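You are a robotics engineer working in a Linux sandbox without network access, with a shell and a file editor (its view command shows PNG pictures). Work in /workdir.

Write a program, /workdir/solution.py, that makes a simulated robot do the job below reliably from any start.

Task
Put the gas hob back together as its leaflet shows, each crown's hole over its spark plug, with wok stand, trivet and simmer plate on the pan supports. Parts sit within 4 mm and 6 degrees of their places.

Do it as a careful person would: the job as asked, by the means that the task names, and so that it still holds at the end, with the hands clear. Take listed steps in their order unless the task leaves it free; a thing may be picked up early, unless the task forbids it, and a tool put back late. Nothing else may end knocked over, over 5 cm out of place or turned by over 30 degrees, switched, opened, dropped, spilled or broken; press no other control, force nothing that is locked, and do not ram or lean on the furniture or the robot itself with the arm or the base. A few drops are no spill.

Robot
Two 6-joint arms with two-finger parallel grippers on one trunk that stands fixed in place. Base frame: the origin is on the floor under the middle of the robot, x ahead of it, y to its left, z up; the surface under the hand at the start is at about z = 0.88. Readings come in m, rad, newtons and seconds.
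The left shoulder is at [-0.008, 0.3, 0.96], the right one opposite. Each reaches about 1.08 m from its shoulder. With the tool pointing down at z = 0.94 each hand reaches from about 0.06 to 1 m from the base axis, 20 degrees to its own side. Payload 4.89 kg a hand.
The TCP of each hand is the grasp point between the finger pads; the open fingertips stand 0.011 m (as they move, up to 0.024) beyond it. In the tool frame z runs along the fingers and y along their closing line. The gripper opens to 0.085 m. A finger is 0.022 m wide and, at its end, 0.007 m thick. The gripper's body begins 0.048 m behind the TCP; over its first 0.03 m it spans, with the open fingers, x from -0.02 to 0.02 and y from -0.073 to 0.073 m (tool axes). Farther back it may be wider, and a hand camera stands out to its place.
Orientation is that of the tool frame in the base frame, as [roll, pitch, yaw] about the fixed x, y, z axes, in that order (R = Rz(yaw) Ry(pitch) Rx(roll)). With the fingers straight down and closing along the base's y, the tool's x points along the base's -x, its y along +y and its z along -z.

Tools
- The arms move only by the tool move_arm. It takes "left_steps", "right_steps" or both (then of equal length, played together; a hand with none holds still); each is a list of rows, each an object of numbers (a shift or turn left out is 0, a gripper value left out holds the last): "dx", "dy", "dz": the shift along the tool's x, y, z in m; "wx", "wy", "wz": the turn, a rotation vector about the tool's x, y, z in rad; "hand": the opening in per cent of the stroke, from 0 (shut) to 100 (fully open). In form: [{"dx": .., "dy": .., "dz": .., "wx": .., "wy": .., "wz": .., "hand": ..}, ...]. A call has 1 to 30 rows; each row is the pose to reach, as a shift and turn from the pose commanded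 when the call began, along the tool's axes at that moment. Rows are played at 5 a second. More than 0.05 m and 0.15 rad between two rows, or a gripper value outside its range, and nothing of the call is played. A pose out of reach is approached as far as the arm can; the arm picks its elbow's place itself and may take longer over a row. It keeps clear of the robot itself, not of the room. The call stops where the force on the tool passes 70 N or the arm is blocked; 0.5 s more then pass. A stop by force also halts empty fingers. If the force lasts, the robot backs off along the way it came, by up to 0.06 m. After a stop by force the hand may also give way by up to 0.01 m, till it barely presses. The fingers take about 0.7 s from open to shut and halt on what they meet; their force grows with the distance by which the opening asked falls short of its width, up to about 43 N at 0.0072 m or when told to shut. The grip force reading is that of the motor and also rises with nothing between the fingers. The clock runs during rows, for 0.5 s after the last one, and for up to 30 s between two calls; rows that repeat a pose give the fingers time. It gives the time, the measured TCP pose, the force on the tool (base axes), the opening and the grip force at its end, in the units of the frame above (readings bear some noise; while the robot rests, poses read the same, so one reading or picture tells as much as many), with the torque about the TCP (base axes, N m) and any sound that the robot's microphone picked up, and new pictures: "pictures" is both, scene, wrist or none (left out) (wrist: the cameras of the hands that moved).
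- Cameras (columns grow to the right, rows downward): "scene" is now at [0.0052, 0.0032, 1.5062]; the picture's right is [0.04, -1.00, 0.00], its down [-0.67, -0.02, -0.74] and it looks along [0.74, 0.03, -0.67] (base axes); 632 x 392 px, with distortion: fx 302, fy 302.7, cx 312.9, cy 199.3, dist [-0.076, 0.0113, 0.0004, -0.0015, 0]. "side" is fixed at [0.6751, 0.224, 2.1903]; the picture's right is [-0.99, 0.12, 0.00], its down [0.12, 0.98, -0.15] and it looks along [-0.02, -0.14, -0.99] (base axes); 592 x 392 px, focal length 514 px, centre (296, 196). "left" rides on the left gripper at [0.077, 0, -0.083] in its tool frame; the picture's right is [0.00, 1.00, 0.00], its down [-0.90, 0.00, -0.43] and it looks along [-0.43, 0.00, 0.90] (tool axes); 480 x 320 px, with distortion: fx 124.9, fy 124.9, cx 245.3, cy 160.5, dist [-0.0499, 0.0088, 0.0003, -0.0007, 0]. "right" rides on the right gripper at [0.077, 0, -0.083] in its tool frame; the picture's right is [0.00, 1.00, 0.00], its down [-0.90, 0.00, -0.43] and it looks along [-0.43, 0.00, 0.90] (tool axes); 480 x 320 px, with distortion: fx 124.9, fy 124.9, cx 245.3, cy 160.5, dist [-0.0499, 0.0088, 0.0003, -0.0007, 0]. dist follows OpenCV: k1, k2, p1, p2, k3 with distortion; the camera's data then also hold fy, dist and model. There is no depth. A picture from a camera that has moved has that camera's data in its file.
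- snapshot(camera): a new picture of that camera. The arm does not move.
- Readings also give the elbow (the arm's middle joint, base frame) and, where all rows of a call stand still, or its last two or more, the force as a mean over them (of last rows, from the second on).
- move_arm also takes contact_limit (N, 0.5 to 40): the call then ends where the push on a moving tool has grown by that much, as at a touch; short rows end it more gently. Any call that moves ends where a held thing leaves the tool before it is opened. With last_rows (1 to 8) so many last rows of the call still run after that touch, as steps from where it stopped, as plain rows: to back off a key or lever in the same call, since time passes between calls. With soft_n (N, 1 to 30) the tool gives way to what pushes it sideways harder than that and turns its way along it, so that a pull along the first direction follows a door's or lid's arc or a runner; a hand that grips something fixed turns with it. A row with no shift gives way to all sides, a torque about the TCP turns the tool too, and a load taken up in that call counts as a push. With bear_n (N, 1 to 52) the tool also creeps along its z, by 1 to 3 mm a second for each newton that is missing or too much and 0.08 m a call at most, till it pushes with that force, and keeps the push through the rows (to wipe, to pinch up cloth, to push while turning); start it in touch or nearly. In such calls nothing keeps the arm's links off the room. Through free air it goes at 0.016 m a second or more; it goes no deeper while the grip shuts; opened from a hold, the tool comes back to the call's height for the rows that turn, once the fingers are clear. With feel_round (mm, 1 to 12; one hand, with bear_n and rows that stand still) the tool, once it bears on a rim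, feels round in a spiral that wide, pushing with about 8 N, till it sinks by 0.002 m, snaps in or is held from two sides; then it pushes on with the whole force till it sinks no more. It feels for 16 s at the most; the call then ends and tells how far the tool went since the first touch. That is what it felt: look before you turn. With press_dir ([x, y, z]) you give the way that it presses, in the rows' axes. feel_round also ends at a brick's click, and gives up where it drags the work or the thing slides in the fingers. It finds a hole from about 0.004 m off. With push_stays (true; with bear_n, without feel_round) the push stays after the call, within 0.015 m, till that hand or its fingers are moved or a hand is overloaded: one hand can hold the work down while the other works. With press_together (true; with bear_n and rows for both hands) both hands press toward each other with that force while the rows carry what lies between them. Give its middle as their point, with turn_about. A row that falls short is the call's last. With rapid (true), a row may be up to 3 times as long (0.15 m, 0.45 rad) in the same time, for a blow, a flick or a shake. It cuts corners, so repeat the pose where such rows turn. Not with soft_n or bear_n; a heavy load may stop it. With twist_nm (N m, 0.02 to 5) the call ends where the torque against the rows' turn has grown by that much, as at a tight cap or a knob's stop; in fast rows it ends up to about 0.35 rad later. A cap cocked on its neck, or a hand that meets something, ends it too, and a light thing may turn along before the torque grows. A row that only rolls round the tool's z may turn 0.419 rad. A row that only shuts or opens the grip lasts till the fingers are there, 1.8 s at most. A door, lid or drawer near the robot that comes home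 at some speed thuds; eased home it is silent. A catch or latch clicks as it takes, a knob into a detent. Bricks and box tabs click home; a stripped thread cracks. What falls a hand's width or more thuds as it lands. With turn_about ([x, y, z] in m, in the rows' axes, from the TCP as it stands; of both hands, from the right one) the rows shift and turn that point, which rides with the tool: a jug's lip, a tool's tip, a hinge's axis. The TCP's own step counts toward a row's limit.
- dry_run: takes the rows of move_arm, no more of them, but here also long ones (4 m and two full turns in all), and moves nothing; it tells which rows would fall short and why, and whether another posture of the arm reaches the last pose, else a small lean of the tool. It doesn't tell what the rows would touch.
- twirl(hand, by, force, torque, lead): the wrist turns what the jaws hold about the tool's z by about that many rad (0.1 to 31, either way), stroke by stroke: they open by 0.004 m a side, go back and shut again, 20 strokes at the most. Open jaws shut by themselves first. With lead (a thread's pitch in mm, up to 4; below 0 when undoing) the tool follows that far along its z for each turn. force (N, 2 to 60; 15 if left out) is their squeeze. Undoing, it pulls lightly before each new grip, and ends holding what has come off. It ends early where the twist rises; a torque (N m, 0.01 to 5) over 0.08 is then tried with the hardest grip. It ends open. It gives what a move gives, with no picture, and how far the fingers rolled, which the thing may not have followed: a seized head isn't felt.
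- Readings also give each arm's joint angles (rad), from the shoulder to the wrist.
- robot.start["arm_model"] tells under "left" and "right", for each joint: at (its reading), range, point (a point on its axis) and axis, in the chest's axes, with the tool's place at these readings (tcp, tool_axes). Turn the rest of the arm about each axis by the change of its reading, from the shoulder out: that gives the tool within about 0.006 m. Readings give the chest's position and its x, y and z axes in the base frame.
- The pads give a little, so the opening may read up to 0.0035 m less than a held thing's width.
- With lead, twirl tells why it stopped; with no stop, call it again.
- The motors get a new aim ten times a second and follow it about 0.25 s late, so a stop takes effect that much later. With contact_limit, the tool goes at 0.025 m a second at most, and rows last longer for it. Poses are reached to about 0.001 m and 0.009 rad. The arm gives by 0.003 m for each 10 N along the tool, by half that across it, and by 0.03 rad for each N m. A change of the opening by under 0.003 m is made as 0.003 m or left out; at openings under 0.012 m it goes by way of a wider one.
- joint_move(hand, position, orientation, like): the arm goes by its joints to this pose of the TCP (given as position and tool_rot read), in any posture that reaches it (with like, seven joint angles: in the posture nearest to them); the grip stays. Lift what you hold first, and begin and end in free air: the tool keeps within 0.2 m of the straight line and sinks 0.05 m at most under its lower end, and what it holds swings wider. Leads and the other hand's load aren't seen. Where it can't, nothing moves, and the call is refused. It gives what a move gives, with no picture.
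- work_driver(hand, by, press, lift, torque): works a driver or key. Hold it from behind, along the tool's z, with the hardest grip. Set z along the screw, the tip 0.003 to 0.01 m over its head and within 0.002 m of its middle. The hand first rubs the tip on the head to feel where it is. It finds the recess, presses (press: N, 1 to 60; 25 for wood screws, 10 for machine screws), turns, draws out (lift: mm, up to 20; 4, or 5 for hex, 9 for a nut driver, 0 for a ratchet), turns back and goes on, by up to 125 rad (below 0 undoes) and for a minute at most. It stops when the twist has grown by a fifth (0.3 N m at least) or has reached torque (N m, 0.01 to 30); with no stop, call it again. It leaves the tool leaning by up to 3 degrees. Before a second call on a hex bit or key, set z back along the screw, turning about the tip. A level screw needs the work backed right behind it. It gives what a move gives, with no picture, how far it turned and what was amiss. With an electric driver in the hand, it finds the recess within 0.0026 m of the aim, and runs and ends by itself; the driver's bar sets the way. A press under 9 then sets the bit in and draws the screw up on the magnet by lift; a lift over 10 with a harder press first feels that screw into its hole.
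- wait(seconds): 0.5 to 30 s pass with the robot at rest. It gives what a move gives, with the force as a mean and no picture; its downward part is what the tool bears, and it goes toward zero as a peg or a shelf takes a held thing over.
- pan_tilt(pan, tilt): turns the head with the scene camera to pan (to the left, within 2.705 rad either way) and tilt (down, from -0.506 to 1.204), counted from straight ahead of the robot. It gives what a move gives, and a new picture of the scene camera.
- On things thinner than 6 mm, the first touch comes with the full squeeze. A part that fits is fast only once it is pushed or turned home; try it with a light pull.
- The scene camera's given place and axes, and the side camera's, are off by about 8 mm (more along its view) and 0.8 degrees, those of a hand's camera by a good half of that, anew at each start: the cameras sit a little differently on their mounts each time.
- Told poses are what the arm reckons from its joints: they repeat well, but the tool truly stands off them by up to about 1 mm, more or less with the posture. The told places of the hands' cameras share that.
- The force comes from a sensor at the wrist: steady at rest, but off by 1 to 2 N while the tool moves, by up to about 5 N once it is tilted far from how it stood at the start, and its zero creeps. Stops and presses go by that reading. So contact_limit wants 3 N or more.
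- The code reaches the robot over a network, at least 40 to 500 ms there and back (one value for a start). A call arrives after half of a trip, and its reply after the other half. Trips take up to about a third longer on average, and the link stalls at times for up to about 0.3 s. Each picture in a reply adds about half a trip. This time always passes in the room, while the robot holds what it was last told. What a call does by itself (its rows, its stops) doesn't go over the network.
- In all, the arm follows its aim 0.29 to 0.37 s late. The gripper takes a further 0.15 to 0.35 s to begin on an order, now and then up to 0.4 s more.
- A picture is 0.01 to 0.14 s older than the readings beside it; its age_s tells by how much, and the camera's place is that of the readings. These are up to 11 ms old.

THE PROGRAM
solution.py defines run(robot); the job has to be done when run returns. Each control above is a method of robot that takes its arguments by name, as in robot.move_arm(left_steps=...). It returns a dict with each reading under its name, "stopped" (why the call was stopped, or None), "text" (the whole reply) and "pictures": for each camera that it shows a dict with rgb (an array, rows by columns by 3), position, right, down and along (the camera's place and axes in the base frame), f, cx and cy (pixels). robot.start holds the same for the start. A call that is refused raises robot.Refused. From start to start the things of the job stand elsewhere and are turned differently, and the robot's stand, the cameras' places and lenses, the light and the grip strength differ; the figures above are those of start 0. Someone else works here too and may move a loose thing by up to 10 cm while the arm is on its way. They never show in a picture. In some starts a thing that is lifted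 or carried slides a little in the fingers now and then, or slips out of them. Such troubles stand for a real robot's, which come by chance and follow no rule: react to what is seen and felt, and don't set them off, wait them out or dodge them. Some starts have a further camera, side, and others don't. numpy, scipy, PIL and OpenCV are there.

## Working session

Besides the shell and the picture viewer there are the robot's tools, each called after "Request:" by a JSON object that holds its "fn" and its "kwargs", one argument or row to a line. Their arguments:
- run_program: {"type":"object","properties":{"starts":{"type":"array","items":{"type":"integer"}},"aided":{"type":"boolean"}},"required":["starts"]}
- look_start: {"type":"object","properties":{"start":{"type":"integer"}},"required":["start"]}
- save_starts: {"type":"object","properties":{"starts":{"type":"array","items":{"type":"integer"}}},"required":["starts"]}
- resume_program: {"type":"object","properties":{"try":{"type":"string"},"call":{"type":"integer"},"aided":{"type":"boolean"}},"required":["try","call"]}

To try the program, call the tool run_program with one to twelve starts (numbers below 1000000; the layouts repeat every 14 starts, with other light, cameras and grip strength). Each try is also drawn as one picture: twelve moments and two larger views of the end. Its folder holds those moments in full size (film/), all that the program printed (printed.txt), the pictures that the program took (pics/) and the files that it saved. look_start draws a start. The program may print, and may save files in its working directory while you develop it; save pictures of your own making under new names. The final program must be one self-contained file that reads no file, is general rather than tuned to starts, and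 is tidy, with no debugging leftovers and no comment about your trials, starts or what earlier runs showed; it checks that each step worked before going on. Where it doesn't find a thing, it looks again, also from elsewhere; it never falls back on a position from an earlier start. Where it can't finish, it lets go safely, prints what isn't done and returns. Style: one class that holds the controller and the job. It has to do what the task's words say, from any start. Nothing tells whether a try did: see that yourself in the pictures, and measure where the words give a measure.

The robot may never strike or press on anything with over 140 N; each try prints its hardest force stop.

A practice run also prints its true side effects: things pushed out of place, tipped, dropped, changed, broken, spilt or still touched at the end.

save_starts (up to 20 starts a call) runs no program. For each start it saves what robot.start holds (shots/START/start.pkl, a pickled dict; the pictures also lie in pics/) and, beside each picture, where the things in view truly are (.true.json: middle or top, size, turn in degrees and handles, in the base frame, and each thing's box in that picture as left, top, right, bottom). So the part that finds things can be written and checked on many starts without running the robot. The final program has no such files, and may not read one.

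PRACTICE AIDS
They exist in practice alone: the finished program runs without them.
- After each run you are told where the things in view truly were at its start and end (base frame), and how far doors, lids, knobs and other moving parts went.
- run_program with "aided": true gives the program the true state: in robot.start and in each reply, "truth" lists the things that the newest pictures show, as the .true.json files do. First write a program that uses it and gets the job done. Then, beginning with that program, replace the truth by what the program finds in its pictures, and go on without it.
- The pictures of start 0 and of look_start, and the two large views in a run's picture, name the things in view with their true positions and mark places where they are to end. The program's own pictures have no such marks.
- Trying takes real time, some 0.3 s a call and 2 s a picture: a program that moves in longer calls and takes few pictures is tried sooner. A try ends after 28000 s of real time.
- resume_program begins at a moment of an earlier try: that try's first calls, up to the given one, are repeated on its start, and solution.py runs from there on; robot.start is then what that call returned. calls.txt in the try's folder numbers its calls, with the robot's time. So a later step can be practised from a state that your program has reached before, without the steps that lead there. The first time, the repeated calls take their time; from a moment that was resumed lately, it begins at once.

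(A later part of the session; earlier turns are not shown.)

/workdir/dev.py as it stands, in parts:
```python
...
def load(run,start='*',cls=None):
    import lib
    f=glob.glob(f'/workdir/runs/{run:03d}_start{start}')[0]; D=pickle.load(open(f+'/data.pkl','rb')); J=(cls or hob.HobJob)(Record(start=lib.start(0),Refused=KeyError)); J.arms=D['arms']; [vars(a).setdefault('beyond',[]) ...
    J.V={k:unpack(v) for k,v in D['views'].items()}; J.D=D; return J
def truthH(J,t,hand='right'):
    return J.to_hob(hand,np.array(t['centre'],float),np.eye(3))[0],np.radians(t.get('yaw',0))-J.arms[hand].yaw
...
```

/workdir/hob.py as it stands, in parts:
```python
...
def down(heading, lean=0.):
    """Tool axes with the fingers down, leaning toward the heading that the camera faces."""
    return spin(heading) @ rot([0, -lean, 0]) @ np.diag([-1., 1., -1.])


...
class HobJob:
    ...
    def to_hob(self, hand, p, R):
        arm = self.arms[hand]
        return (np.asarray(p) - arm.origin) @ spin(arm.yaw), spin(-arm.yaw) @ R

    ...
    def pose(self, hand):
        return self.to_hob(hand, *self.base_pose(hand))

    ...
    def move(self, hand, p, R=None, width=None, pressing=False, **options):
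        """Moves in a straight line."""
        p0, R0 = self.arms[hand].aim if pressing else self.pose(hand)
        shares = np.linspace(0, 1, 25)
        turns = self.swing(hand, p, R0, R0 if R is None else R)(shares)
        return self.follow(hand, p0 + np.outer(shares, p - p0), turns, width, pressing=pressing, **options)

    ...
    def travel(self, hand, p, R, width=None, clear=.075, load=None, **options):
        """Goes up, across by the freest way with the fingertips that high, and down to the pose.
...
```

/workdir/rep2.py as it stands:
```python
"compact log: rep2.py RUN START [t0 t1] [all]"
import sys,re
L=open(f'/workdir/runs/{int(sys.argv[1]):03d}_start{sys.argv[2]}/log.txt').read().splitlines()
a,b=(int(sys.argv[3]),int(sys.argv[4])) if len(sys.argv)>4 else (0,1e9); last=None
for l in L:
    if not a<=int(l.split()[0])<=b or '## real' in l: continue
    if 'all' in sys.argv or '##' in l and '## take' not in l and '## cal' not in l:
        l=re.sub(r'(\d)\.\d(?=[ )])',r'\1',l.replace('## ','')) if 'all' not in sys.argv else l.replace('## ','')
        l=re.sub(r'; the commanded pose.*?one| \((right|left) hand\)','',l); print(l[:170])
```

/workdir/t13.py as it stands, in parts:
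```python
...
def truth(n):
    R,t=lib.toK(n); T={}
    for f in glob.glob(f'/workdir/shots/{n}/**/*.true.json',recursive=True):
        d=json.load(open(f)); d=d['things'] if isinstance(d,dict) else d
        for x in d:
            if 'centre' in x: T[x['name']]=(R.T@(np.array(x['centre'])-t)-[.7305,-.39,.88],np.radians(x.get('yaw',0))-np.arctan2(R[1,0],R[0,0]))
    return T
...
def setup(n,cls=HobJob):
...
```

```bash
cd /workdir && python rep2.py 42 65 175 385 all | grep -E "take|in hand" | cut -c1-150 | head -26; for s in 42 45 57 58 64; do python rep2.py 42 $s 0 9999 all | grep -E "take" | grep -A5 "take.*lean 1[06]" | grep "w8[4-9]" | cut -c1-110| head -4; done
```

```text
187 take right cost 0.54 lean 10.00 seen (69.2 483.2 0.0) 203.07 to (123.6 -162.0 11.0) 135.93 | (69.1 483.8 9.0) y203 t0
188 r take (71.0 479.7 33.0) dz0.3 w85.1 F(0 0 0) (69.1 483.8 9.0) y203 t0 
190 r take (71.4 479.9 26.4) dz23.1 w86.5 F(-1 -2 44) (69.1 483.8 10.0) y203 t2  SHORT
194 r take (72.2 480.5 26.2) dz22.9 w86.5 F(-1 0 44) (69.1 485.2 10.0) y203 t2  SHORT
198 r take (70.7 479.5 46.0) dz-0.2 w85.1 F(0 0 -0) (68.4 484.5 9.0) y203 t0 
223 take right cost 0.54 lean 10.00 seen (69.0 483.4 0.0) 203.07 to (123.6 -162.0 11.0) 135.93 | (68.4 484.5 9.0) y203 t0
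224 r take (71.1 480.0 33.0) dz0.3 w85.1 F(1 0 0) (68.4 484.5 9.0) y203 t0 
227 r take (71.2 480.2 26.4) dz23.1 w86.5 F(-1 -2 44) (68.4 484.5 10.0) y203 t2  SHORT
231 r take (71.6 480.5 26.3) dz23.0 w86.5 F(-1 -2 44) (69.1 485.2 10.0) y203 t2  SHORT
234 r take (70.8 479.6 46.3) dz0.0 w85.1 F(1 1 0) (68.4 484.5 9.0) y203 t0 
258 take right cost 0.54 lean 10.00 seen (68.7 483.3 0.0) 202.50 to (123.6 -162.0 11.0) 136.50 | (68.4 484.5 9.0) y203 t0
260 r take (70.4 480.5 32.4) dz-0.3 w85.1 F(1 0 0) (68.4 484.5 9.0) y203 t0 
262 r take (70.6 480.2 26.6) dz23.3 w86.5 F(-2 -2 44) (68.4 484.5 10.0) y203 t2  SHORT
266 r take (71.2 480.7 26.4) dz23.1 w86.5 F(-2 -0 44) (69.1 485.2 10.0) y203 t2  SHORT
269 r take (70.0 480.2 46.4) dz0.0 w85.1 F(1 0 0) (68.4 484.5 9.0) y203 t0 
294 take right cost 0.54 lean 10.00 seen (68.4 484.1 0.0) 203.07 to (123.6 -162.0 11.0) 135.93 | (68.4 484.5 9.0) y203 t0
295 r take (69.9 481.2 32.9) dz0.2 w85.1 F(1 -0 1) (68.4 484.5 9.0) y203 t0 
298 r take (70.4 481.4 26.8) dz23.5 w86.5 F(-1 -2 45) (68.4 484.5 10.0) y203 t2  SHORT
301 r take (70.8 482.0 26.6) dz23.3 w86.5 F(-2 -1 44) (68.4 485.9 10.0) y202 t2  SHORT
305 r take (69.1 480.9 46.7) dz0.1 w85.1 F(1 0 0) (67.7 485.2 9.0) y202 t0 
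329 take right cost 0.54 lean 10.00 seen (68.3 484.0 0.0) 202.50 to (123.6 -162.0 11.0) 136.50 | (67.7 485.2 9.0) y202 t0
330 r take (70.3 480.5 32.9) dz0.2 w85.1 F(0 0 1) (67.7 485.2 9.0) y202 t0 
333 r take (70.5 481.0 26.3) dz23.0 w86.5 F(-2 -2 44) (67.7 485.2 10.0) y202 t2  SHORT
337 r take (70.9 481.8 26.3) dz23.0 w86.5 F(-1 -1 44) (68.4 485.9 10.0) y203 t2  SHORT
340 r take (69.5 481.1 46.3) dz0.0 w85.1 F(0 0 -0) (67.7 485.2 9.0) y203 t0 
364 take right cost 0.54 lean 10.00 seen (68.0 484.5 0.0) 202.50 to (123.6 -162.0 11.0) 136.50 | (67.7 485.2 9.0) y203 t0
274 r take (60.7 483.9 32.9) dz0.2 w85.1 F(0 0 0) (64.5 484.0 9.0) y-153 t0 
277 r take (61.5 483.7 24.6) dz21.3 w86.4 F(-8 -6 35) (64.5 483.0 9.0) y-153 t0  SHORT
281 r take (63.2 485.1 24.1) dz20.8 w86.8 F(1 -0 33) (66.5 484.0 9.0) y-153 t0  SHORT
285 r take (61.2 484.3 44.1) dz0.0 w86.8 F(0 0 -1) (64.5 484.0 29.0) y-153 t2 
194 r take (59.4 483.8 33.8) dz0.2 w85.3 F(-0 0 2) (64.5 483.0 9.0) y-153 t0 
197 r take (59.1 483.6 25.7) dz21.5 w86.3 F(-4 -4 36) (64.5 484.0 9.0) y-153 t0  SHORT
201 r take (60.4 484.9 23.6) dz19.4 w86.8 F(-0 0 32) (67.5 485.0 9.0) y-151 t0  SHORT
204 r take (59.6 483.5 42.8) dz-0.8 w86.3 F(-0 0 -1) (66.5 483.0 28.0) y-150 t1 
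287 l take (62.0 486.0 33.2) dz0.5 w85.1 F(-0 0 1) (64.5 483.0 9.0) y-153 t0 
290 l take (62.5 486.3 25.9) dz22.6 w86.3 F(-7 0 44) (63.5 483.0 9.0) y-153 t0  SHORT
293 l take (64.1 486.6 25.0) dz21.7 w86.6 F(-0 -0 42) (65.5 483.0 9.0) y-154 t0  SHORT
297 l take (62.0 485.8 44.4) dz-0.6 w86.6 F(-0 -0 -1) (63.5 483.0 28.0) y-154 t0 
201 r take (73.7 484.7 32.4) dz-0.3 w85.1 F(0 -0 0) (77.5 485.0 9.0) y-162 t0 
204 r take (73.8 484.8 25.0) dz21.7 w86.4 F(-5 -4 35) (77.5 485.0 9.0) y-163 t0  SHORT
208 r take (74.9 485.2 24.7) dz21.4 w86.4 F(-1 -3 35) (78.5 485.0 9.0) y-163 t0  SHORT
211 r take (73.0 485.2 44.0) dz-0.7 w86.4 F(1 0 -1) (76.5 485.0 28.0) y-163 t0 
```

```bash
cd /workdir && python - <<'E'
from dev import *
J=load(42,74); last=None
for k,v in J.V.items():
    t=v.truth.get('left pan support')
    if t and v.hand and v.time>240:
        s=(np.round(truthH(J,t,v.hand)[0]*1e3).tolist(),t['yaw'])
        if s!=last: print(k,v.time,s); last=s
E
python rep2.py 42 74 565 611 all | cut -c1-140 | head -14; cat runs/042_start74/calls.txt | tail -12 | cut -c1-160 | head -3
```

```text
014 wok stand locate/measure/look_at 256.9 ([24.0, 120.0, 28.0], -91.0)
046 simmer plate locate/measure/look_at 572.7 ([13.0, 164.0, 28.0], -101.0)
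565 r inspect/look_at/travel (-76.8 -85.4 96.7) dz-0.3 w84.9 F(1 -1 -0) (-75.5 -163.0 53.0) y-90 t1 
565 check trivet 0.42 (0.5 -0.8) 0.00 | (-75.5 -163.0 53.0) y-90 t1
565 CARRY simmer plate (-355.0 495.0 0.0) | (-366.5 493.0 10.0) y-38 t0
573 r measure/look_at/travel (-423.4 533.2 77.9) dz-0.1 w84.9 F(1 -1 -0) (-366.5 493.0 10.0) y-38 t0 
579 r approach/travel (-432.6 505.6 92.5) dz0.2 w66.0 F(0 -0 0) (-366.5 493.0 10.0) y-38 t0 
583 r approach/travel (-441.0 483.7 49.8) dz-0.2 w66.0 F(1 -0 0) (-366.5 493.0 10.0) y-38 t0 
583 take right cost 0.09 lean 0.00 seen (-354.5 494.5 0.0) 186.57 to (123.6 -162.0 45.0) -50.57 | (-366.5 493.0 10.0) y-38 t0
584 r take (-441.3 484.9 35.7) dz0.7 w66.0 F(0 -1 1) (-366.5 493.0 10.0) y-38 t0 
586 r take/descend/touch (-440.0 485.2 32.8) dz0.0 w66.0 F(0 -1 1) (-366.5 493.0 10.0) y-38 t0 
588 r take/grip (-440.2 485.2 32.8) dz0.0 w54.7 F(1 -1 0) (-365.5 493.0 10.0) y-38 t0 
590 r take (-441.0 484.8 52.9) dz0.1 w54.7 F(1 -1 -2) (-366.5 492.0 29.0) y-38 t0 
595 r put/travel (-50.6 288.0 141.6) dz-1.3 w54.7 F(0 -0 -2) (24.5 296.0 118.0) y-38 t0 
599 r put/travel (60.4 -102.5 94.2) dz-3.6 w54.7 F(0 -1 -2) (114.5 -155.0 71.0) y-89 t0 
600 r put (61.0 -102.3 96.1) dz0.3 w54.7 F(0 -1 -2) (114.5 -155.0 73.0) y-89 t0 
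190 583.0 s move_arm
191 584.3 s move_arm
192 585.5 s move_arm
```

```bash
cd /workdir && python - <<'E'
from dev import *
J=load(42,74)
for k,v in J.V.items():
    if v.hand and 520<v.time<575: print(k,v.time,[(n,np.round(truthH(J,t,v.hand)[0]*1e3).tolist()) for n,t in v.truth.items() if n in('wok stand','left pan support')], np.round(J.to_hob(v.hand,*v.pose)[0]*1e3), np.round(np.degrees(np.arctan2(-v.pose[1][1,0],-v.pose[1][0,0]))))
E
grep -c . runs/042_start74/film/* 2>/dev/null | head -0; ls runs/042_start74/film | tr '\n' ' '
```

```text
041 wok stand inspect/look_at 524.9 [('left pan support', [24.0, 120.0, 28.0]), ('wok stand', [-74.0, 171.0, 66.0])] [-94.  94. 165.] -105.0
042 trivet locate/measure/look_at 531.5 [('left pan support', [24.0, 120.0, 28.0]), ('wok stand', [-74.0, 171.0, 66.0])] [-245.  316.   53.] -75.0
043 trivet approach 539.8 [('left pan support', [24.0, 120.0, 28.0]), ('wok stand', [-74.0, 171.0, 66.0])] [-221.  406.   59.] 109.0
044 trivet put 553.6 [('left pan support', [24.0, 120.0, 28.0]), ('wok stand', [-74.0, 171.0, 66.0])] [ -31. -168.   96.] 82.0
045 trivet inspect/look_at 565.0 [('left pan support', [24.0, 120.0, 28.0]), ('wok stand', [-74.0, 171.0, 66.0])] [-77. -85.  97.] 90.0
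046 simmer plate locate/measure/look_at 572.7 [('left pan support', [13.0, 164.0, 28.0]), ('wok stand', [-92.0, 222.0, 68.0])] [-423.  533.   78.] 150.0
00_0s.png 01_24s.png 02_47s.png 03_82s.png 04_112s.png 05_149s.png 06_194s.png 07_244s.png 08_307s.png 09_407s.png 10_505s.png 11_611s.png 
```

```bash
cd /workdir && cat > t46.py <<'E'
from t13 import *
J=setup(4); J.note=print; J.reply=J.robot.r; h='right'
for s in J.supports: s.done=True
for k in('wok stand','trivet'): J.parts[k].place=J.parts[k].goal
J.move(h,np.array([-.077,-.085,.097]),down(90*DEG)); J.robot.log=[]
J.travel(h,np.array([-.423,.533,.078]),down(150*DEG),STROKE,clear=.06)
print([tuple(np.round(x[1]*1e3).astype(int).tolist()) for x in J.robot.log])
E
python t46.py
```

```text
[(632, -342, 96), (610, -309, 95), (588, -276, 94), (566, -243, 93), (544, -211, 92), (522, -178, 91), (500, -145, 90), (478, -112, 90), (456, -79, 89), (435, -46, 88), (418, -11, 87), (402, 26, 85), (386, 62, 84), (370, 98, 83), (355, 134, 82), (339, 171, 80), (323, 207, 79), (308, 243, 78), (308, 243, 78)]
```

```bash
cd /workdir && ls && wc -l src/*.py && cat src/a_head.py src/a_parts.py src/b_motion.py
```

```text
__pycache__
build.py
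cal.py
dev.py
devjob.py
dropjob.py
ds.py
e1.py
e2.py
e3.py
ed.py
hob.py
lay.py
leaf_fit.pkl
leaf_top.npy
lib.py
m0right.npy
mock.py
mont.py
pics
rep.py
rep2.py
runs
shots
slides.py
solution.py
src
src_ctx5
src_ctx6
start0
t1.py
t10.py
t11.py
t12.py
t13.py
t14.py
t15.py
t16.py
t2.py
t3.py
t4.py
t40.py
t41.py
t42.py
t43.py
t44.py
t45.py
t46.py
t5.py
t6.py
t7.py
t8.py
t9.py
tab.py
v
   98 src/a_head.py
  140 src/a_parts.py
  173 src/b_motion.py
  186 src/c_camera.py
  184 src/d_room.py
  119 src/e_find.py
  240 src/f_carry.py
  114 src/g_cap.py
  125 src/h_supports.py
   89 src/i_job.py
 1468 total
"""Puts the gas hob back together: crowns, caps, pan supports, then the accessories.

Places are given in the hob's frame: the origin is on the counter under the middle of the
glass, x points to the back, y to the left and z up. Lengths are in m, angles in rad.
"""
from contextlib import suppress
from itertools import product
from types import SimpleNamespace as Record

import cv2
import numpy as np
from scipy.interpolate import interp1d
from scipy.ndimage import distance_transform_edt, gaussian_filter1d, map_coordinates
from scipy.optimize import least_squares
from scipy.signal import fftconvolve
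from scipy.sparse import diags
from scipy.sparse.csgraph import dijkstra
from scipy.spatial.transform import Rotation, Slerp

DEG = np.pi / 180
UP = np.array([0., 0., 1.])
HANDS = ('right', 'left')

# The robot.
COUNTER = .88
STROKE = .085
CAMERA_AT = np.array([.077, 0, -.083])
CAMERA_AXES = Rotation.from_matrix([[0, -.9027, -.4303], [1, 0, 0], [0, -.4303, .9027]]).as_matrix()
PARK = {'right': (.35, -.6, 1.12), 'left': (.35, .62, 1.3)}

# The hob.
GLASS = np.array([.232, .288, .005])
CALIBRATION = ((.03, -.02, .17, -150, 0), (.08, .0, .26, -90, 0), (.0, -.06, .17, -45, 15),
               (.0, -.04, .17, 0, 0), (.15, -.15, .3, 0, -20), (.03, -.08, .24, 45, 15),
               (.07, -.04, .17, 90, 0), (.1, -.03, .22, 135, -10))
SURVEY = ((-.13, .42), (-.33, .42), (-.33, .65), (-.1, .68), (.13, .62), (.15, .42))
MAP_LOW, MAP_HIGH, MAP_PITCH = np.array([-.7, -.45]), np.array([.65, 1.1]), .003
TALL = .3


def rot(vector):
    return cv2.Rodrigues(np.array(vector, float))[0]


def rotvec(matrix):
    return Rotation.from_matrix(matrix).as_rotvec()


def spin(angle):
    return rot([0, 0, angle])


def toward(angle):
    """Level unit vectors at the given angles."""
    return np.stack([np.cos(angle), np.sin(angle), np.zeros_like(angle)], -1)


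def wrap(angle, period=2 * np.pi):
    return (angle + period / 2) % period - period / 2


def at(point, z):
    return np.array([point[0], point[1], z])


def apart(a, b):
    """The level distance between two points."""
    return np.linalg.norm((np.asarray(a) - b)[..., :2], axis=-1)


def grounded(point):
    """The point of the glass or the counter that lies under a point."""
    return at(point, GLASS[2] * (abs(point[:2]) < GLASS[:2]).all())


def down(heading, lean=0.):
    """Tool axes with the fingers down, leaning toward the heading that the camera faces."""
    return spin(heading) @ rot([0, -lean, 0]) @ np.diag([-1., 1., -1.])


def rolled(angle):
    """Tool axes with the camera at the back and the fingers swung from straight down to the right."""
    return rot([-angle, 0, 0]) @ down(0)


def tip_length(width):
    """How far the fingertips stand beyond the TCP at this opening."""
    return np.sqrt(.0571 ** 2 - (width / 2 - .005) ** 2) - .0325


def hand_boxes(width):
    """Low and high corners of the hand's left half in tool axes: pad, link, knuckle, body."""
    half, tip = width / 2, tip_length(width)
    return np.array([[(-.011, half, tip - .038), (.011, half + .007, tip)],
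                     [(-.014, half - .002, tip - .062), (.014, half + .024, tip - .036)],
                     [(-.02, .7 * half, -.1), (.02, .058 + .35 * half, tip - .06)],
                     [(-.035, 0, -.24), (.035, .04, -.062)]])


def shape(radius, height, outline, tones, rings, bars=(), fold=0, sure=.2):
    """How a part looks from above, from sizes in mm and angles in degrees.

    outline: the height and the radii of the circles by which it is spotted from afar.
    tones: bands as (inner radius, outer radius, darkest, lightest), the counter's tone being 1.
    rings: round edges as (radius, height, sign); the sign is 1 where it gets lighter outward.
    bars: radial marks that tell its turn, as (angle, from, to, height, half width, sign).
    fold: in how many turns it is the same, 0 if it is round. sure: the least match that counts.
    """
    edges = []
    for r, z, sign in rings:
        edges += [(u * r + z * UP, u, sign, False)
                  for u in toward(np.linspace(0, 2 * np.pi, int(12 + 1.2 * r), endpoint=False))]
    for angle, inner, outer, z, half, sign in bars:
        u, across = toward(np.array([angle, angle + 90]) * DEG)
        edges += [(u * r + z * UP + side * half * across, side * across, -sign, True)
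                  for r in np.linspace(inner, outer, 10) for side in (1, -1)]
    points, outward, signs, marks = map(np.array, zip(*edges))
    return dict(radius=radius / 1e3, height=height / 1e3, outline=np.array(outline) / 1e3, tones=tones,
                pairs=np.stack([points - .9 * outward, points + .9 * outward]) / 1e3, signs=signs,
                marks=marks, fold=fold, sure=sure)


def cap_shape(radius, z=1.5, sign=1):
    return shape(radius, 5, (z + .5, radius - .7), [(0, radius - 4, 0, .2)], [(radius - .25, z, sign)], sure=.38)


def crown_marks(angle, inner, outer, z, half, rib_inner, rib_half):
    """The boxed hole for the spark plug, and the two ribs at a third of a turn from it."""
    return [(angle, inner, outer, z, .8, 1), (-angle, inner, outer, z, .8, 1), (0, outer - 7, outer, z, half, -1),
            (120, rib_inner, rib_inner + 6.5, z, rib_half, 1), (-120, rib_inner, rib_inner + 6.5, z, rib_half, 1)]


DIAGONALS = (45, 135, 225, 315)
SHAPES = {
    'wok ring': shape(65, 6, (2, 64, 33.3), [(0, 28, .75, 2), (38, 60, 0, .2)],
                      [(64.7, 1.5, 1), (32.8, 3, -1)], sure=.38),
    'large cap': cap_shape(49.5),
    'medium cap': cap_shape(37),
    'small cap': cap_shape(26.5),
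    'wok cap': cap_shape(23.2),
    'small crown': shape(23.5, 20, (14, 23.2), [(0, 4, 0, .36), (7, 19, .3, .6)],
                         [(4.5, 17.5, 1), (14, 16, -1), (18, 19.5, 1), (23.5, 16, 0)],
                         crown_marks(15, 11, 21, 19, 3.5, 13, 1.4), 1),
    'medium crown': shape(32.5, 18, (14, 32), [(0, 4, 0, .36), (8, 28, .3, .6)],
                          [(5.5, 15.5, 1), (24.5, 15, -1), (27, 17.5, 1), (32, 14.5, 0)],
                          crown_marks(12, 17, 30, 17.2, 4.5, 22, 1.6), 1),
    'large crown': shape(44.5, 17.4, (14, 44), [(0, 4, 0, .36), (10, 40, .3, .6)],
                         [(7.5, 16, 1), (36.5, 13, -1), (39, 17.5, 1), (44.5, 13.5, 0)],
                         crown_marks(8, 28, 42, 17.2, 4.2, 34, 1.8), 1),
    'wok crown': shape(62, 22, (14, 61.5), [(0, 57, .35, .65)],
                       [(4.5, 17, 1), (16.5, 22, 1), (40.5, 20, 1), (56.5, 22, 1), (61.5, 18.5, 0)],
                       [(a, 28, 38, 16, 9.3, -1) for a in (80, 200, 320)], 3),
    'trivet': shape(50.5, 16, (14, 50), [(0, 12, .6, 2), (44, 49, 0, .45)], [(50, 14, 0)],
                    [(a, 14, 40, 15, 2.6, 0) for a in DIAGONALS], 4, .28),
    'simmer plate': shape(70, 12, (11, 69.3), [(0, 55, .7, 1.05), (55, 66, .7, 1.05)],
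                          [(r + side, 12, side) for r in (20, 35, 50) for side in (-1, 1)] + [(69.3, 11, 0)],
                          [(0, 62, 112, 19, 8.3, 0)], 1, .09),
    'wok stand': shape(76.5, 42, (22, 68.5, 76.7), [(0, 40, .7, 2), (60, 68, .45, .9), (82, 90, .7, 2)],
                       [(68.5, 23.5, 1), (76.7, 22, 0)],
                       [(a, *prong, 2.5, 0) for a in DIAGONALS for prong in ((70, 78, 40), (60, 68, 29))], 4, .17),
}
SEATED_SHAPES = {'wok ring': shape(65, 6, (), (), [(35, 3, -1)])}
# Against the black glass, the black parts may show lighter as well as darker.
DIM_SHAPES = {'wok ring': shape(65, 6, (4, 64.5, 34.5), (), [(64.7, 3.5, 0), (34.5, 4.5, 0)]),
              **{name: cap_shape(1e3 * SHAPES[name]['radius'], 3.5, 0) for name in SHAPES if 'cap' in name}}


def hold(width, opening, tip, squeeze=0, release=None, radius=0, bearings=range(0, 360, 10),
         leans=(0, 8, -8, 15, -15, 22, -22), inset=4, wedge=0):
    """How a part is gripped, from sizes in mm and angles in degrees.

    The fingers close along a radius, on the point at that radius and one of the bearings, with
    their low corner at the height tip and that point inset from the corner. A part too wide for
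    them is wedged between the open fingers by pushing that much deeper, and squeezed out again.
    """
    corners = []
    for bearing, side, lean in product(bearings, (90, -90) if radius else (90,), leans):
        R = down((bearing + side) * DEG, lean * DEG)
        corner = np.array([11 * np.sign(lean), 0, 1e3 * tip_length(width / 1e3)])
        middle = corner - [inset * np.sign(lean), 0, 0]
        corners.append((3e-5 * abs(lean), at(radius * toward(bearing * DEG) - R @ middle, tip - R[2] @ corner) / 1e3, R))
    return Record(width=width / 1e3, opening=opening / 1e3, squeeze=squeeze / 1e3, tip=tip / 1e3,
                  release=(release or opening) / 1e3, wedge=wedge / 1e3, poses=corners)


def duty(burner, seat, hold, angle=0, slack=2, after=None, covers=None):
    """Where a part belongs: over which point, at what height (mm) and turn (degrees).

    slack: how much higher it may come to rest. after: what has to be in place first. covers: its crown.
    """
    return dict(goal=at(burner, seat / 1e3), goal_angle=angle * DEG, hold=hold, slack=slack / 1e3,
                after=after, covers=covers)


WOK, MEDIUM, LARGE, SMALL = np.array([(-.0751, .1633), (.1258, .1505), (.1236, -.162), (-.077, -.1625)])
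# What stands on the glass, as middle, radius and top: dishes, cups, thermocouples, spark plugs and knobs.
FIXTURES = [(WOK, .085, .013), (MEDIUM, .056, .009), (LARGE, .066, .009), (SMALL, .056, .009),
            (WOK, .048, .016), (MEDIUM, .02, .016), (LARGE, .024, .016), (SMALL, .016, .016),
            (MEDIUM + (.025, -.028), .006, .026), (LARGE + (.034, -.033), .006, .026),
            (SMALL + (.021, -.018), .006, .026), (WOK + (-.012, .029), .004, .026),
            (MEDIUM + (.023, -.012), .004, .026), (LARGE + (.035, -.013), .004, .026),
            (SMALL + (.017, -.005), .004, .026)] + [((-.2, -.06 * k), .02, .025) for k in range(4)]
SIDES = [side + shift for side in (0, 90, 180, 270) for shift in (-8, 0, 8)]
CROWNS = {
    'small crown': duty(SMALL, 7, hold(47.7, 57, 9), -15.6),
    'medium crown': duty(MEDIUM, 11, hold(64.8, 74, 8), -28),
    'large crown': duty(LARGE, 11, hold(85, 85, 14, release=78, leans=(10, -10, 16, -16), inset=13, wedge=23), -21),
    'wok crown': duty(WOK, 13, hold(40, 52, 16, leans=(0, 8, -8)), -87),
}
CAPS = {
    'small cap': duty(SMALL, 26, hold(53.1, 60, .5, 49), slack=1.2, covers='small crown'),
    'medium cap': duty(MEDIUM, 28, hold(74.1, 81, .5, 70), slack=1.2, covers='medium crown'),
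    'wok ring': duty(WOK, 33, hold(32.4, 42, .5, 24, 38, radius=49.5, leans=(0,)), slack=1.2,
                     covers='wok crown'),
    'wok cap': duty(WOK, 33, hold(46.5, 53.5, .5, 42.5, 50, leans=(0,)), slack=1.2,
                    covers='wok crown', after='wok ring'),
}
LARGE_CAP = {'large cap': duty(LARGE, 28, hold(4.5, 28, 0, bearings=()), covers='large crown')}
ACCESSORIES = {
    'simmer plate': duty(LARGE, 45, hold(55, 66, 12.8, radius=87, bearings=(0,), leans=(0,)), 136),
    'trivet': duty(SMALL, 45, hold(8.7, 24, 7, radius=46, bearings=SIDES, leans=(0, 10, -10))),
    'wok stand': duty(WOK + (.0017, .0058), 46, hold(9.6, 28, 8, radius=71.5, bearings=SIDES, leans=(0, 10, -10)), -1),
}
DUTIES = {**CROWNS, **CAPS, **LARGE_CAP, **ACCESSORIES}

# The pan supports: half their length and width between the bars' middles, and where they belong.
# handles: where the top bar is free to be gripped. crosses: where its raised fingers point. pinches: two
# bars that cross, each as a point for the fingertips and the hand's heading, the second by the centre of mass.
FRAME = np.array([.1975, .134])
CROSSBAR = .017
SUPPORTS = {
    'left pan support': dict(goal=np.array([.0245, .1205, 0]), goal_angle=-DEG, handles=(0, -.015, -.03, -.045, -.07),
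                             crosses=(WOK + (.0017, .0058), MEDIUM + (0, .003)),
                             pinches=(((.04, .035, .039), 0), ((CROSSBAR, .005, .009), -90))),
    'right pan support': dict(goal=np.array([.024, -.1623, 0]), goal_angle=0., handles=(.024,),
                              crosses=(SMALL, LARGE),
                              pinches=(((CROSSBAR, .075, .009), -90), ((-.004, 0, .038), 0))),
}

class HobJob:
    """The controller and the job. A step that fails raises RuntimeError and is tried again."""

    def __init__(self, robot):
        self.robot = robot
        self.reply = robot.start
        self.troubles = (RuntimeError, robot.Refused)
        chest, axes = np.array(self.reply['chest position']), np.array(self.reply['chest axes']).T
        self.arms = {}
        for hand in HANDS:
            model, used = robot.start['arm_model'][hand], [0, 1, 3, 4, 5, 6]
            self.arms[hand] = Record(
                home=np.array(model['at'])[used], limits=np.array(model['range'])[used],
                points=np.array(model['point'])[used] @ axes.T + chest,
                axes=np.array(model['axis'])[used] @ axes.T,
                tcp=axes @ model['tcp'] + chest, tool=axes @ np.array(model['tool_axes']).T,
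                origin=COUNTER * UP, yaw=0., mount=np.zeros(6), calibrated=False, parked=False,
                aim=None, behind=None, beyond=[])
        self.table = self.grid(MAP_LOW, MAP_HIGH, MAP_PITCH, 0)
        self.worktop = (abs(self.table[..., 0] + .06) < .38) & (abs(self.table[..., 1] - .53) < .22)
        self.heights = np.zeros(self.worktop.shape)
        self.parts = {name: Record(name=name, place=None, angle=0., tilt=np.eye(3), done=False, astray=False,
                                   shaken=False, stops=0, failures=0, **SHAPES[name], **DUTIES[name]) for name in SHAPES}
        self.supports = [Record(name=name, place=None, angle=0., done=False, failures=0, **SUPPORTS[name])
                         for name in SUPPORTS]
        self.hand, self.held, self.way = 'right', None, None
        self.surveyed = []

    # ------------------------------------------------------------------ kinematics

    def to_base(self, hand, p, R):
        arm = self.arms[hand]
        return arm.origin + spin(arm.yaw) @ p, spin(arm.yaw) @ R

    def to_hob(self, hand, p, R):
        arm = self.arms[hand]
        return (np.asarray(p) - arm.origin) @ spin(arm.yaw), spin(-arm.yaw) @ R

    def base_pose(self, hand):
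        return (np.array(self.reply[hand + '_position'], float),
                Rotation.from_euler('xyz', self.reply[hand + '_tool_rot']).as_matrix())

    def pose(self, hand):
        return self.to_hob(hand, *self.base_pose(hand))

    def width(self, hand):
        return self.reply[hand + '_grip_width']

    def force(self, hand):
        return np.array(self.reply[hand + '_ft_force']) @ spin(self.arms[hand].yaw)

    def joints(self, hand):
        return np.array(self.reply[hand + '_joint angles'])[[0, 1, 3, 4, 5, 6]]

    def chain(self, hand, q):
        """The tool's pose and the joints' points and axes at these angles, in the base frame."""
        arm = self.arms[hand]
        t, R, points, axes = np.zeros(3), np.eye(3), [], []
        for point, axis, turn in zip(arm.points, arm.axes, q - arm.home):
            points.append(R @ point + t)
            axes.append(R @ axis)
            step = rot(axis * turn)
            t, R = t + R @ (point - step @ point), R @ step
        return R @ arm.tcp + t, R @ arm.tool, np.array(points), np.array(axes)

    def solve(self, hand, p, R, margin=0.):
        """Joint angles for a pose in the arm's usual posture, or None if it is out of reach."""
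        arm = self.arms[hand]
        if any(np.linalg.norm(p - spot) < .02 and np.trace(R.T @ axes) > 2.8 for spot, axes in arm.beyond):
            return None
        p, R = self.to_base(hand, p, R)
        q = arm.home.copy()
        low, high = arm.limits.T.copy()
        low[[2, 4]], high[0] = (.15 + margin, .15), 1.13 - margin / 2
        misses = [np.inf] * 4
        for _ in range(40):
            t, tool, points, axes = self.chain(hand, q)
            error = np.r_[p - t, .3 * np.cross(tool[:, 2], R[:, 2])]
            misses.append(np.linalg.norm(error))
            if misses[-1] > .9 * misses[-5]:
                break
            if misses[-1] < 5e-4:
                roll = np.arctan2(np.cross(tool[:, 0], R[:, 0]) @ axes[5], tool[:, 0] @ R[:, 0])
                q[5] = wrap(q[5] + roll)
                return q if abs(q[5]) < high[5] - .03 - margin / 2 else None
            swing = axes[:5] - np.outer(axes[:5] @ tool[:, 2], tool[:, 2])
            J = np.hstack([np.cross(axes[:5], t - points[:5]), .3 * swing])
            step = np.linalg.solve(J @ J.T + 1e-4 * np.eye(5), J @ error)
            q[:5] = np.clip(q[:5] + step / max(1, abs(step).max() / .5), low[:5], high[:5])
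        return None

    # ------------------------------------------------------------------ motion

    def play(self, hand, poses, width=None, pressing=False, **options):
        """Runs the tool through the poses and tells why it stopped early, if it did.

        Rows count from the measured pose, or while pressing from the pose last aimed at.
        """
        arm = self.arms[hand]
        arm.parked = False
        p0, R0 = arm.aim if pressing else self.pose(hand)
        rows = []
        for p, R in poses:
            numbers = np.r_[(p - p0) @ R0, rotvec(R0.T @ R)].tolist()
            rows.append(dict(zip(('dx', 'dy', 'dz', 'wx', 'wy', 'wz'), numbers)))
            if width is not None:
                rows[-1]['hand'] = float(np.clip(100 * width / STROKE, 0, 100))
        self.reply = self.robot.move_arm(**{hand + '_steps': rows}, **options)
        arm.aim = self.pose(hand) if self.reply['stopped'] else poses[-1]
        arm.behind = poses[max(np.argmin([np.linalg.norm(p - arm.aim[0]) for p, _ in poses]) - 1, 0)]
        return self.reply['stopped']

    def swing(self, hand, p, R0, R):
        """The tool's axes as a function of the share of a turn, the way round that the wrist allows."""
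        if np.allclose(R0, R, atol=.03):
            return Slerp([0, 1], Rotation.from_matrix([R0, R]))
        q0, q1 = self.joints(hand), self.solve(hand, p, R)
        if q1 is None:
            raise RuntimeError(f'a pose is out of reach of the {hand} arm')
        if abs(q1 - q0).max() < 1:
            return Slerp([0, 1], Rotation.from_matrix([R0, R]))
        shares = np.linspace(0, 1, 13)
        turns = [self.to_hob(hand, *self.chain(hand, q0 + s * (q1 - q0))[:2])[1] for s in shares[1:-1]]
        return Slerp(shares, Rotation.from_matrix([R0, *turns, R]))

    def follow(self, hand, points, turns, width=None, step=.04, turn=.13, pressing=False, **options):
        """Follows a finely sampled path and tells whether a touch that was asked for ended it."""
        effort = np.maximum(np.linalg.norm(np.diff(points, axis=0), axis=1) / step,
                            (turns[:-1].inv() * turns[1:]).magnitude() / turn)
        clock = np.r_[0, np.cumsum(effort + 1e-9)]
        ticks = np.linspace(0, clock[-1], int(clock[-1]) + 2)[1:]
        poses = list(zip(interp1d(clock, points, axis=0)(ticks), Slerp(clock, turns)(ticks).as_matrix()))
        poses += [poses[-1]] * (2 if 'pictures' in options else 1)
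        count = 1 + (len(poses) - 1) // 30
        for k, piece in enumerate(np.array_split(np.arange(len(poses)), count)):
            settings = {key: options[key] for key in options if key != 'pictures' or k == count - 1}
            stopped = self.play(hand, [poses[i] for i in piece], width, pressing or k > 0, **settings)
            if stopped and 'contact_limit' in options and 'changed by' in stopped:
                return True
            if stopped:
                raise RuntimeError(stopped)
        if not pressing and np.linalg.norm(self.pose(hand)[0] - points[-1]) > .015:
            self.arms[hand].beyond.append(poses[-1])
            raise RuntimeError(f'the {hand} arm fell short')
        return False

    def move(self, hand, p, R=None, width=None, pressing=False, **options):
        """Moves in a straight line."""
        p0, R0 = self.arms[hand].aim if pressing else self.pose(hand)
        shares = np.linspace(0, 1, 25)
        turns = self.swing(hand, p, R0, R0 if R is None else R)(shares)
        return self.follow(hand, p0 + np.outer(shares, p - p0), turns, width, pressing=pressing, **options)

    def touch(self, hand, p, limit=4, step=.002):
        """Moves slowly toward p and tells whether something was met on the way."""
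        return self.move(hand, p, step=step, contact_limit=limit)

    def descend(self, hand, p, step=.004):
        """Goes down to p with care; what stops the fingers on the way is entered in the height map."""
        if self.touch(hand, p, step=step) and self.pose(hand)[0][2] > p[2] + .002:
            self.note_obstacle(hand)

    def rise(self, hand, z, step=.04):
        p, R = self.pose(hand)
        if p[2] < z:
            self.move(hand, at(p, z), R, step=step)

    def grip(self, hand, width):
        """Drives the fingers to an opening and gives the opening that they reach."""
        self.play(hand, [self.arms[hand].aim] * 4, width, pressing=True)
        return self.width(hand)
```

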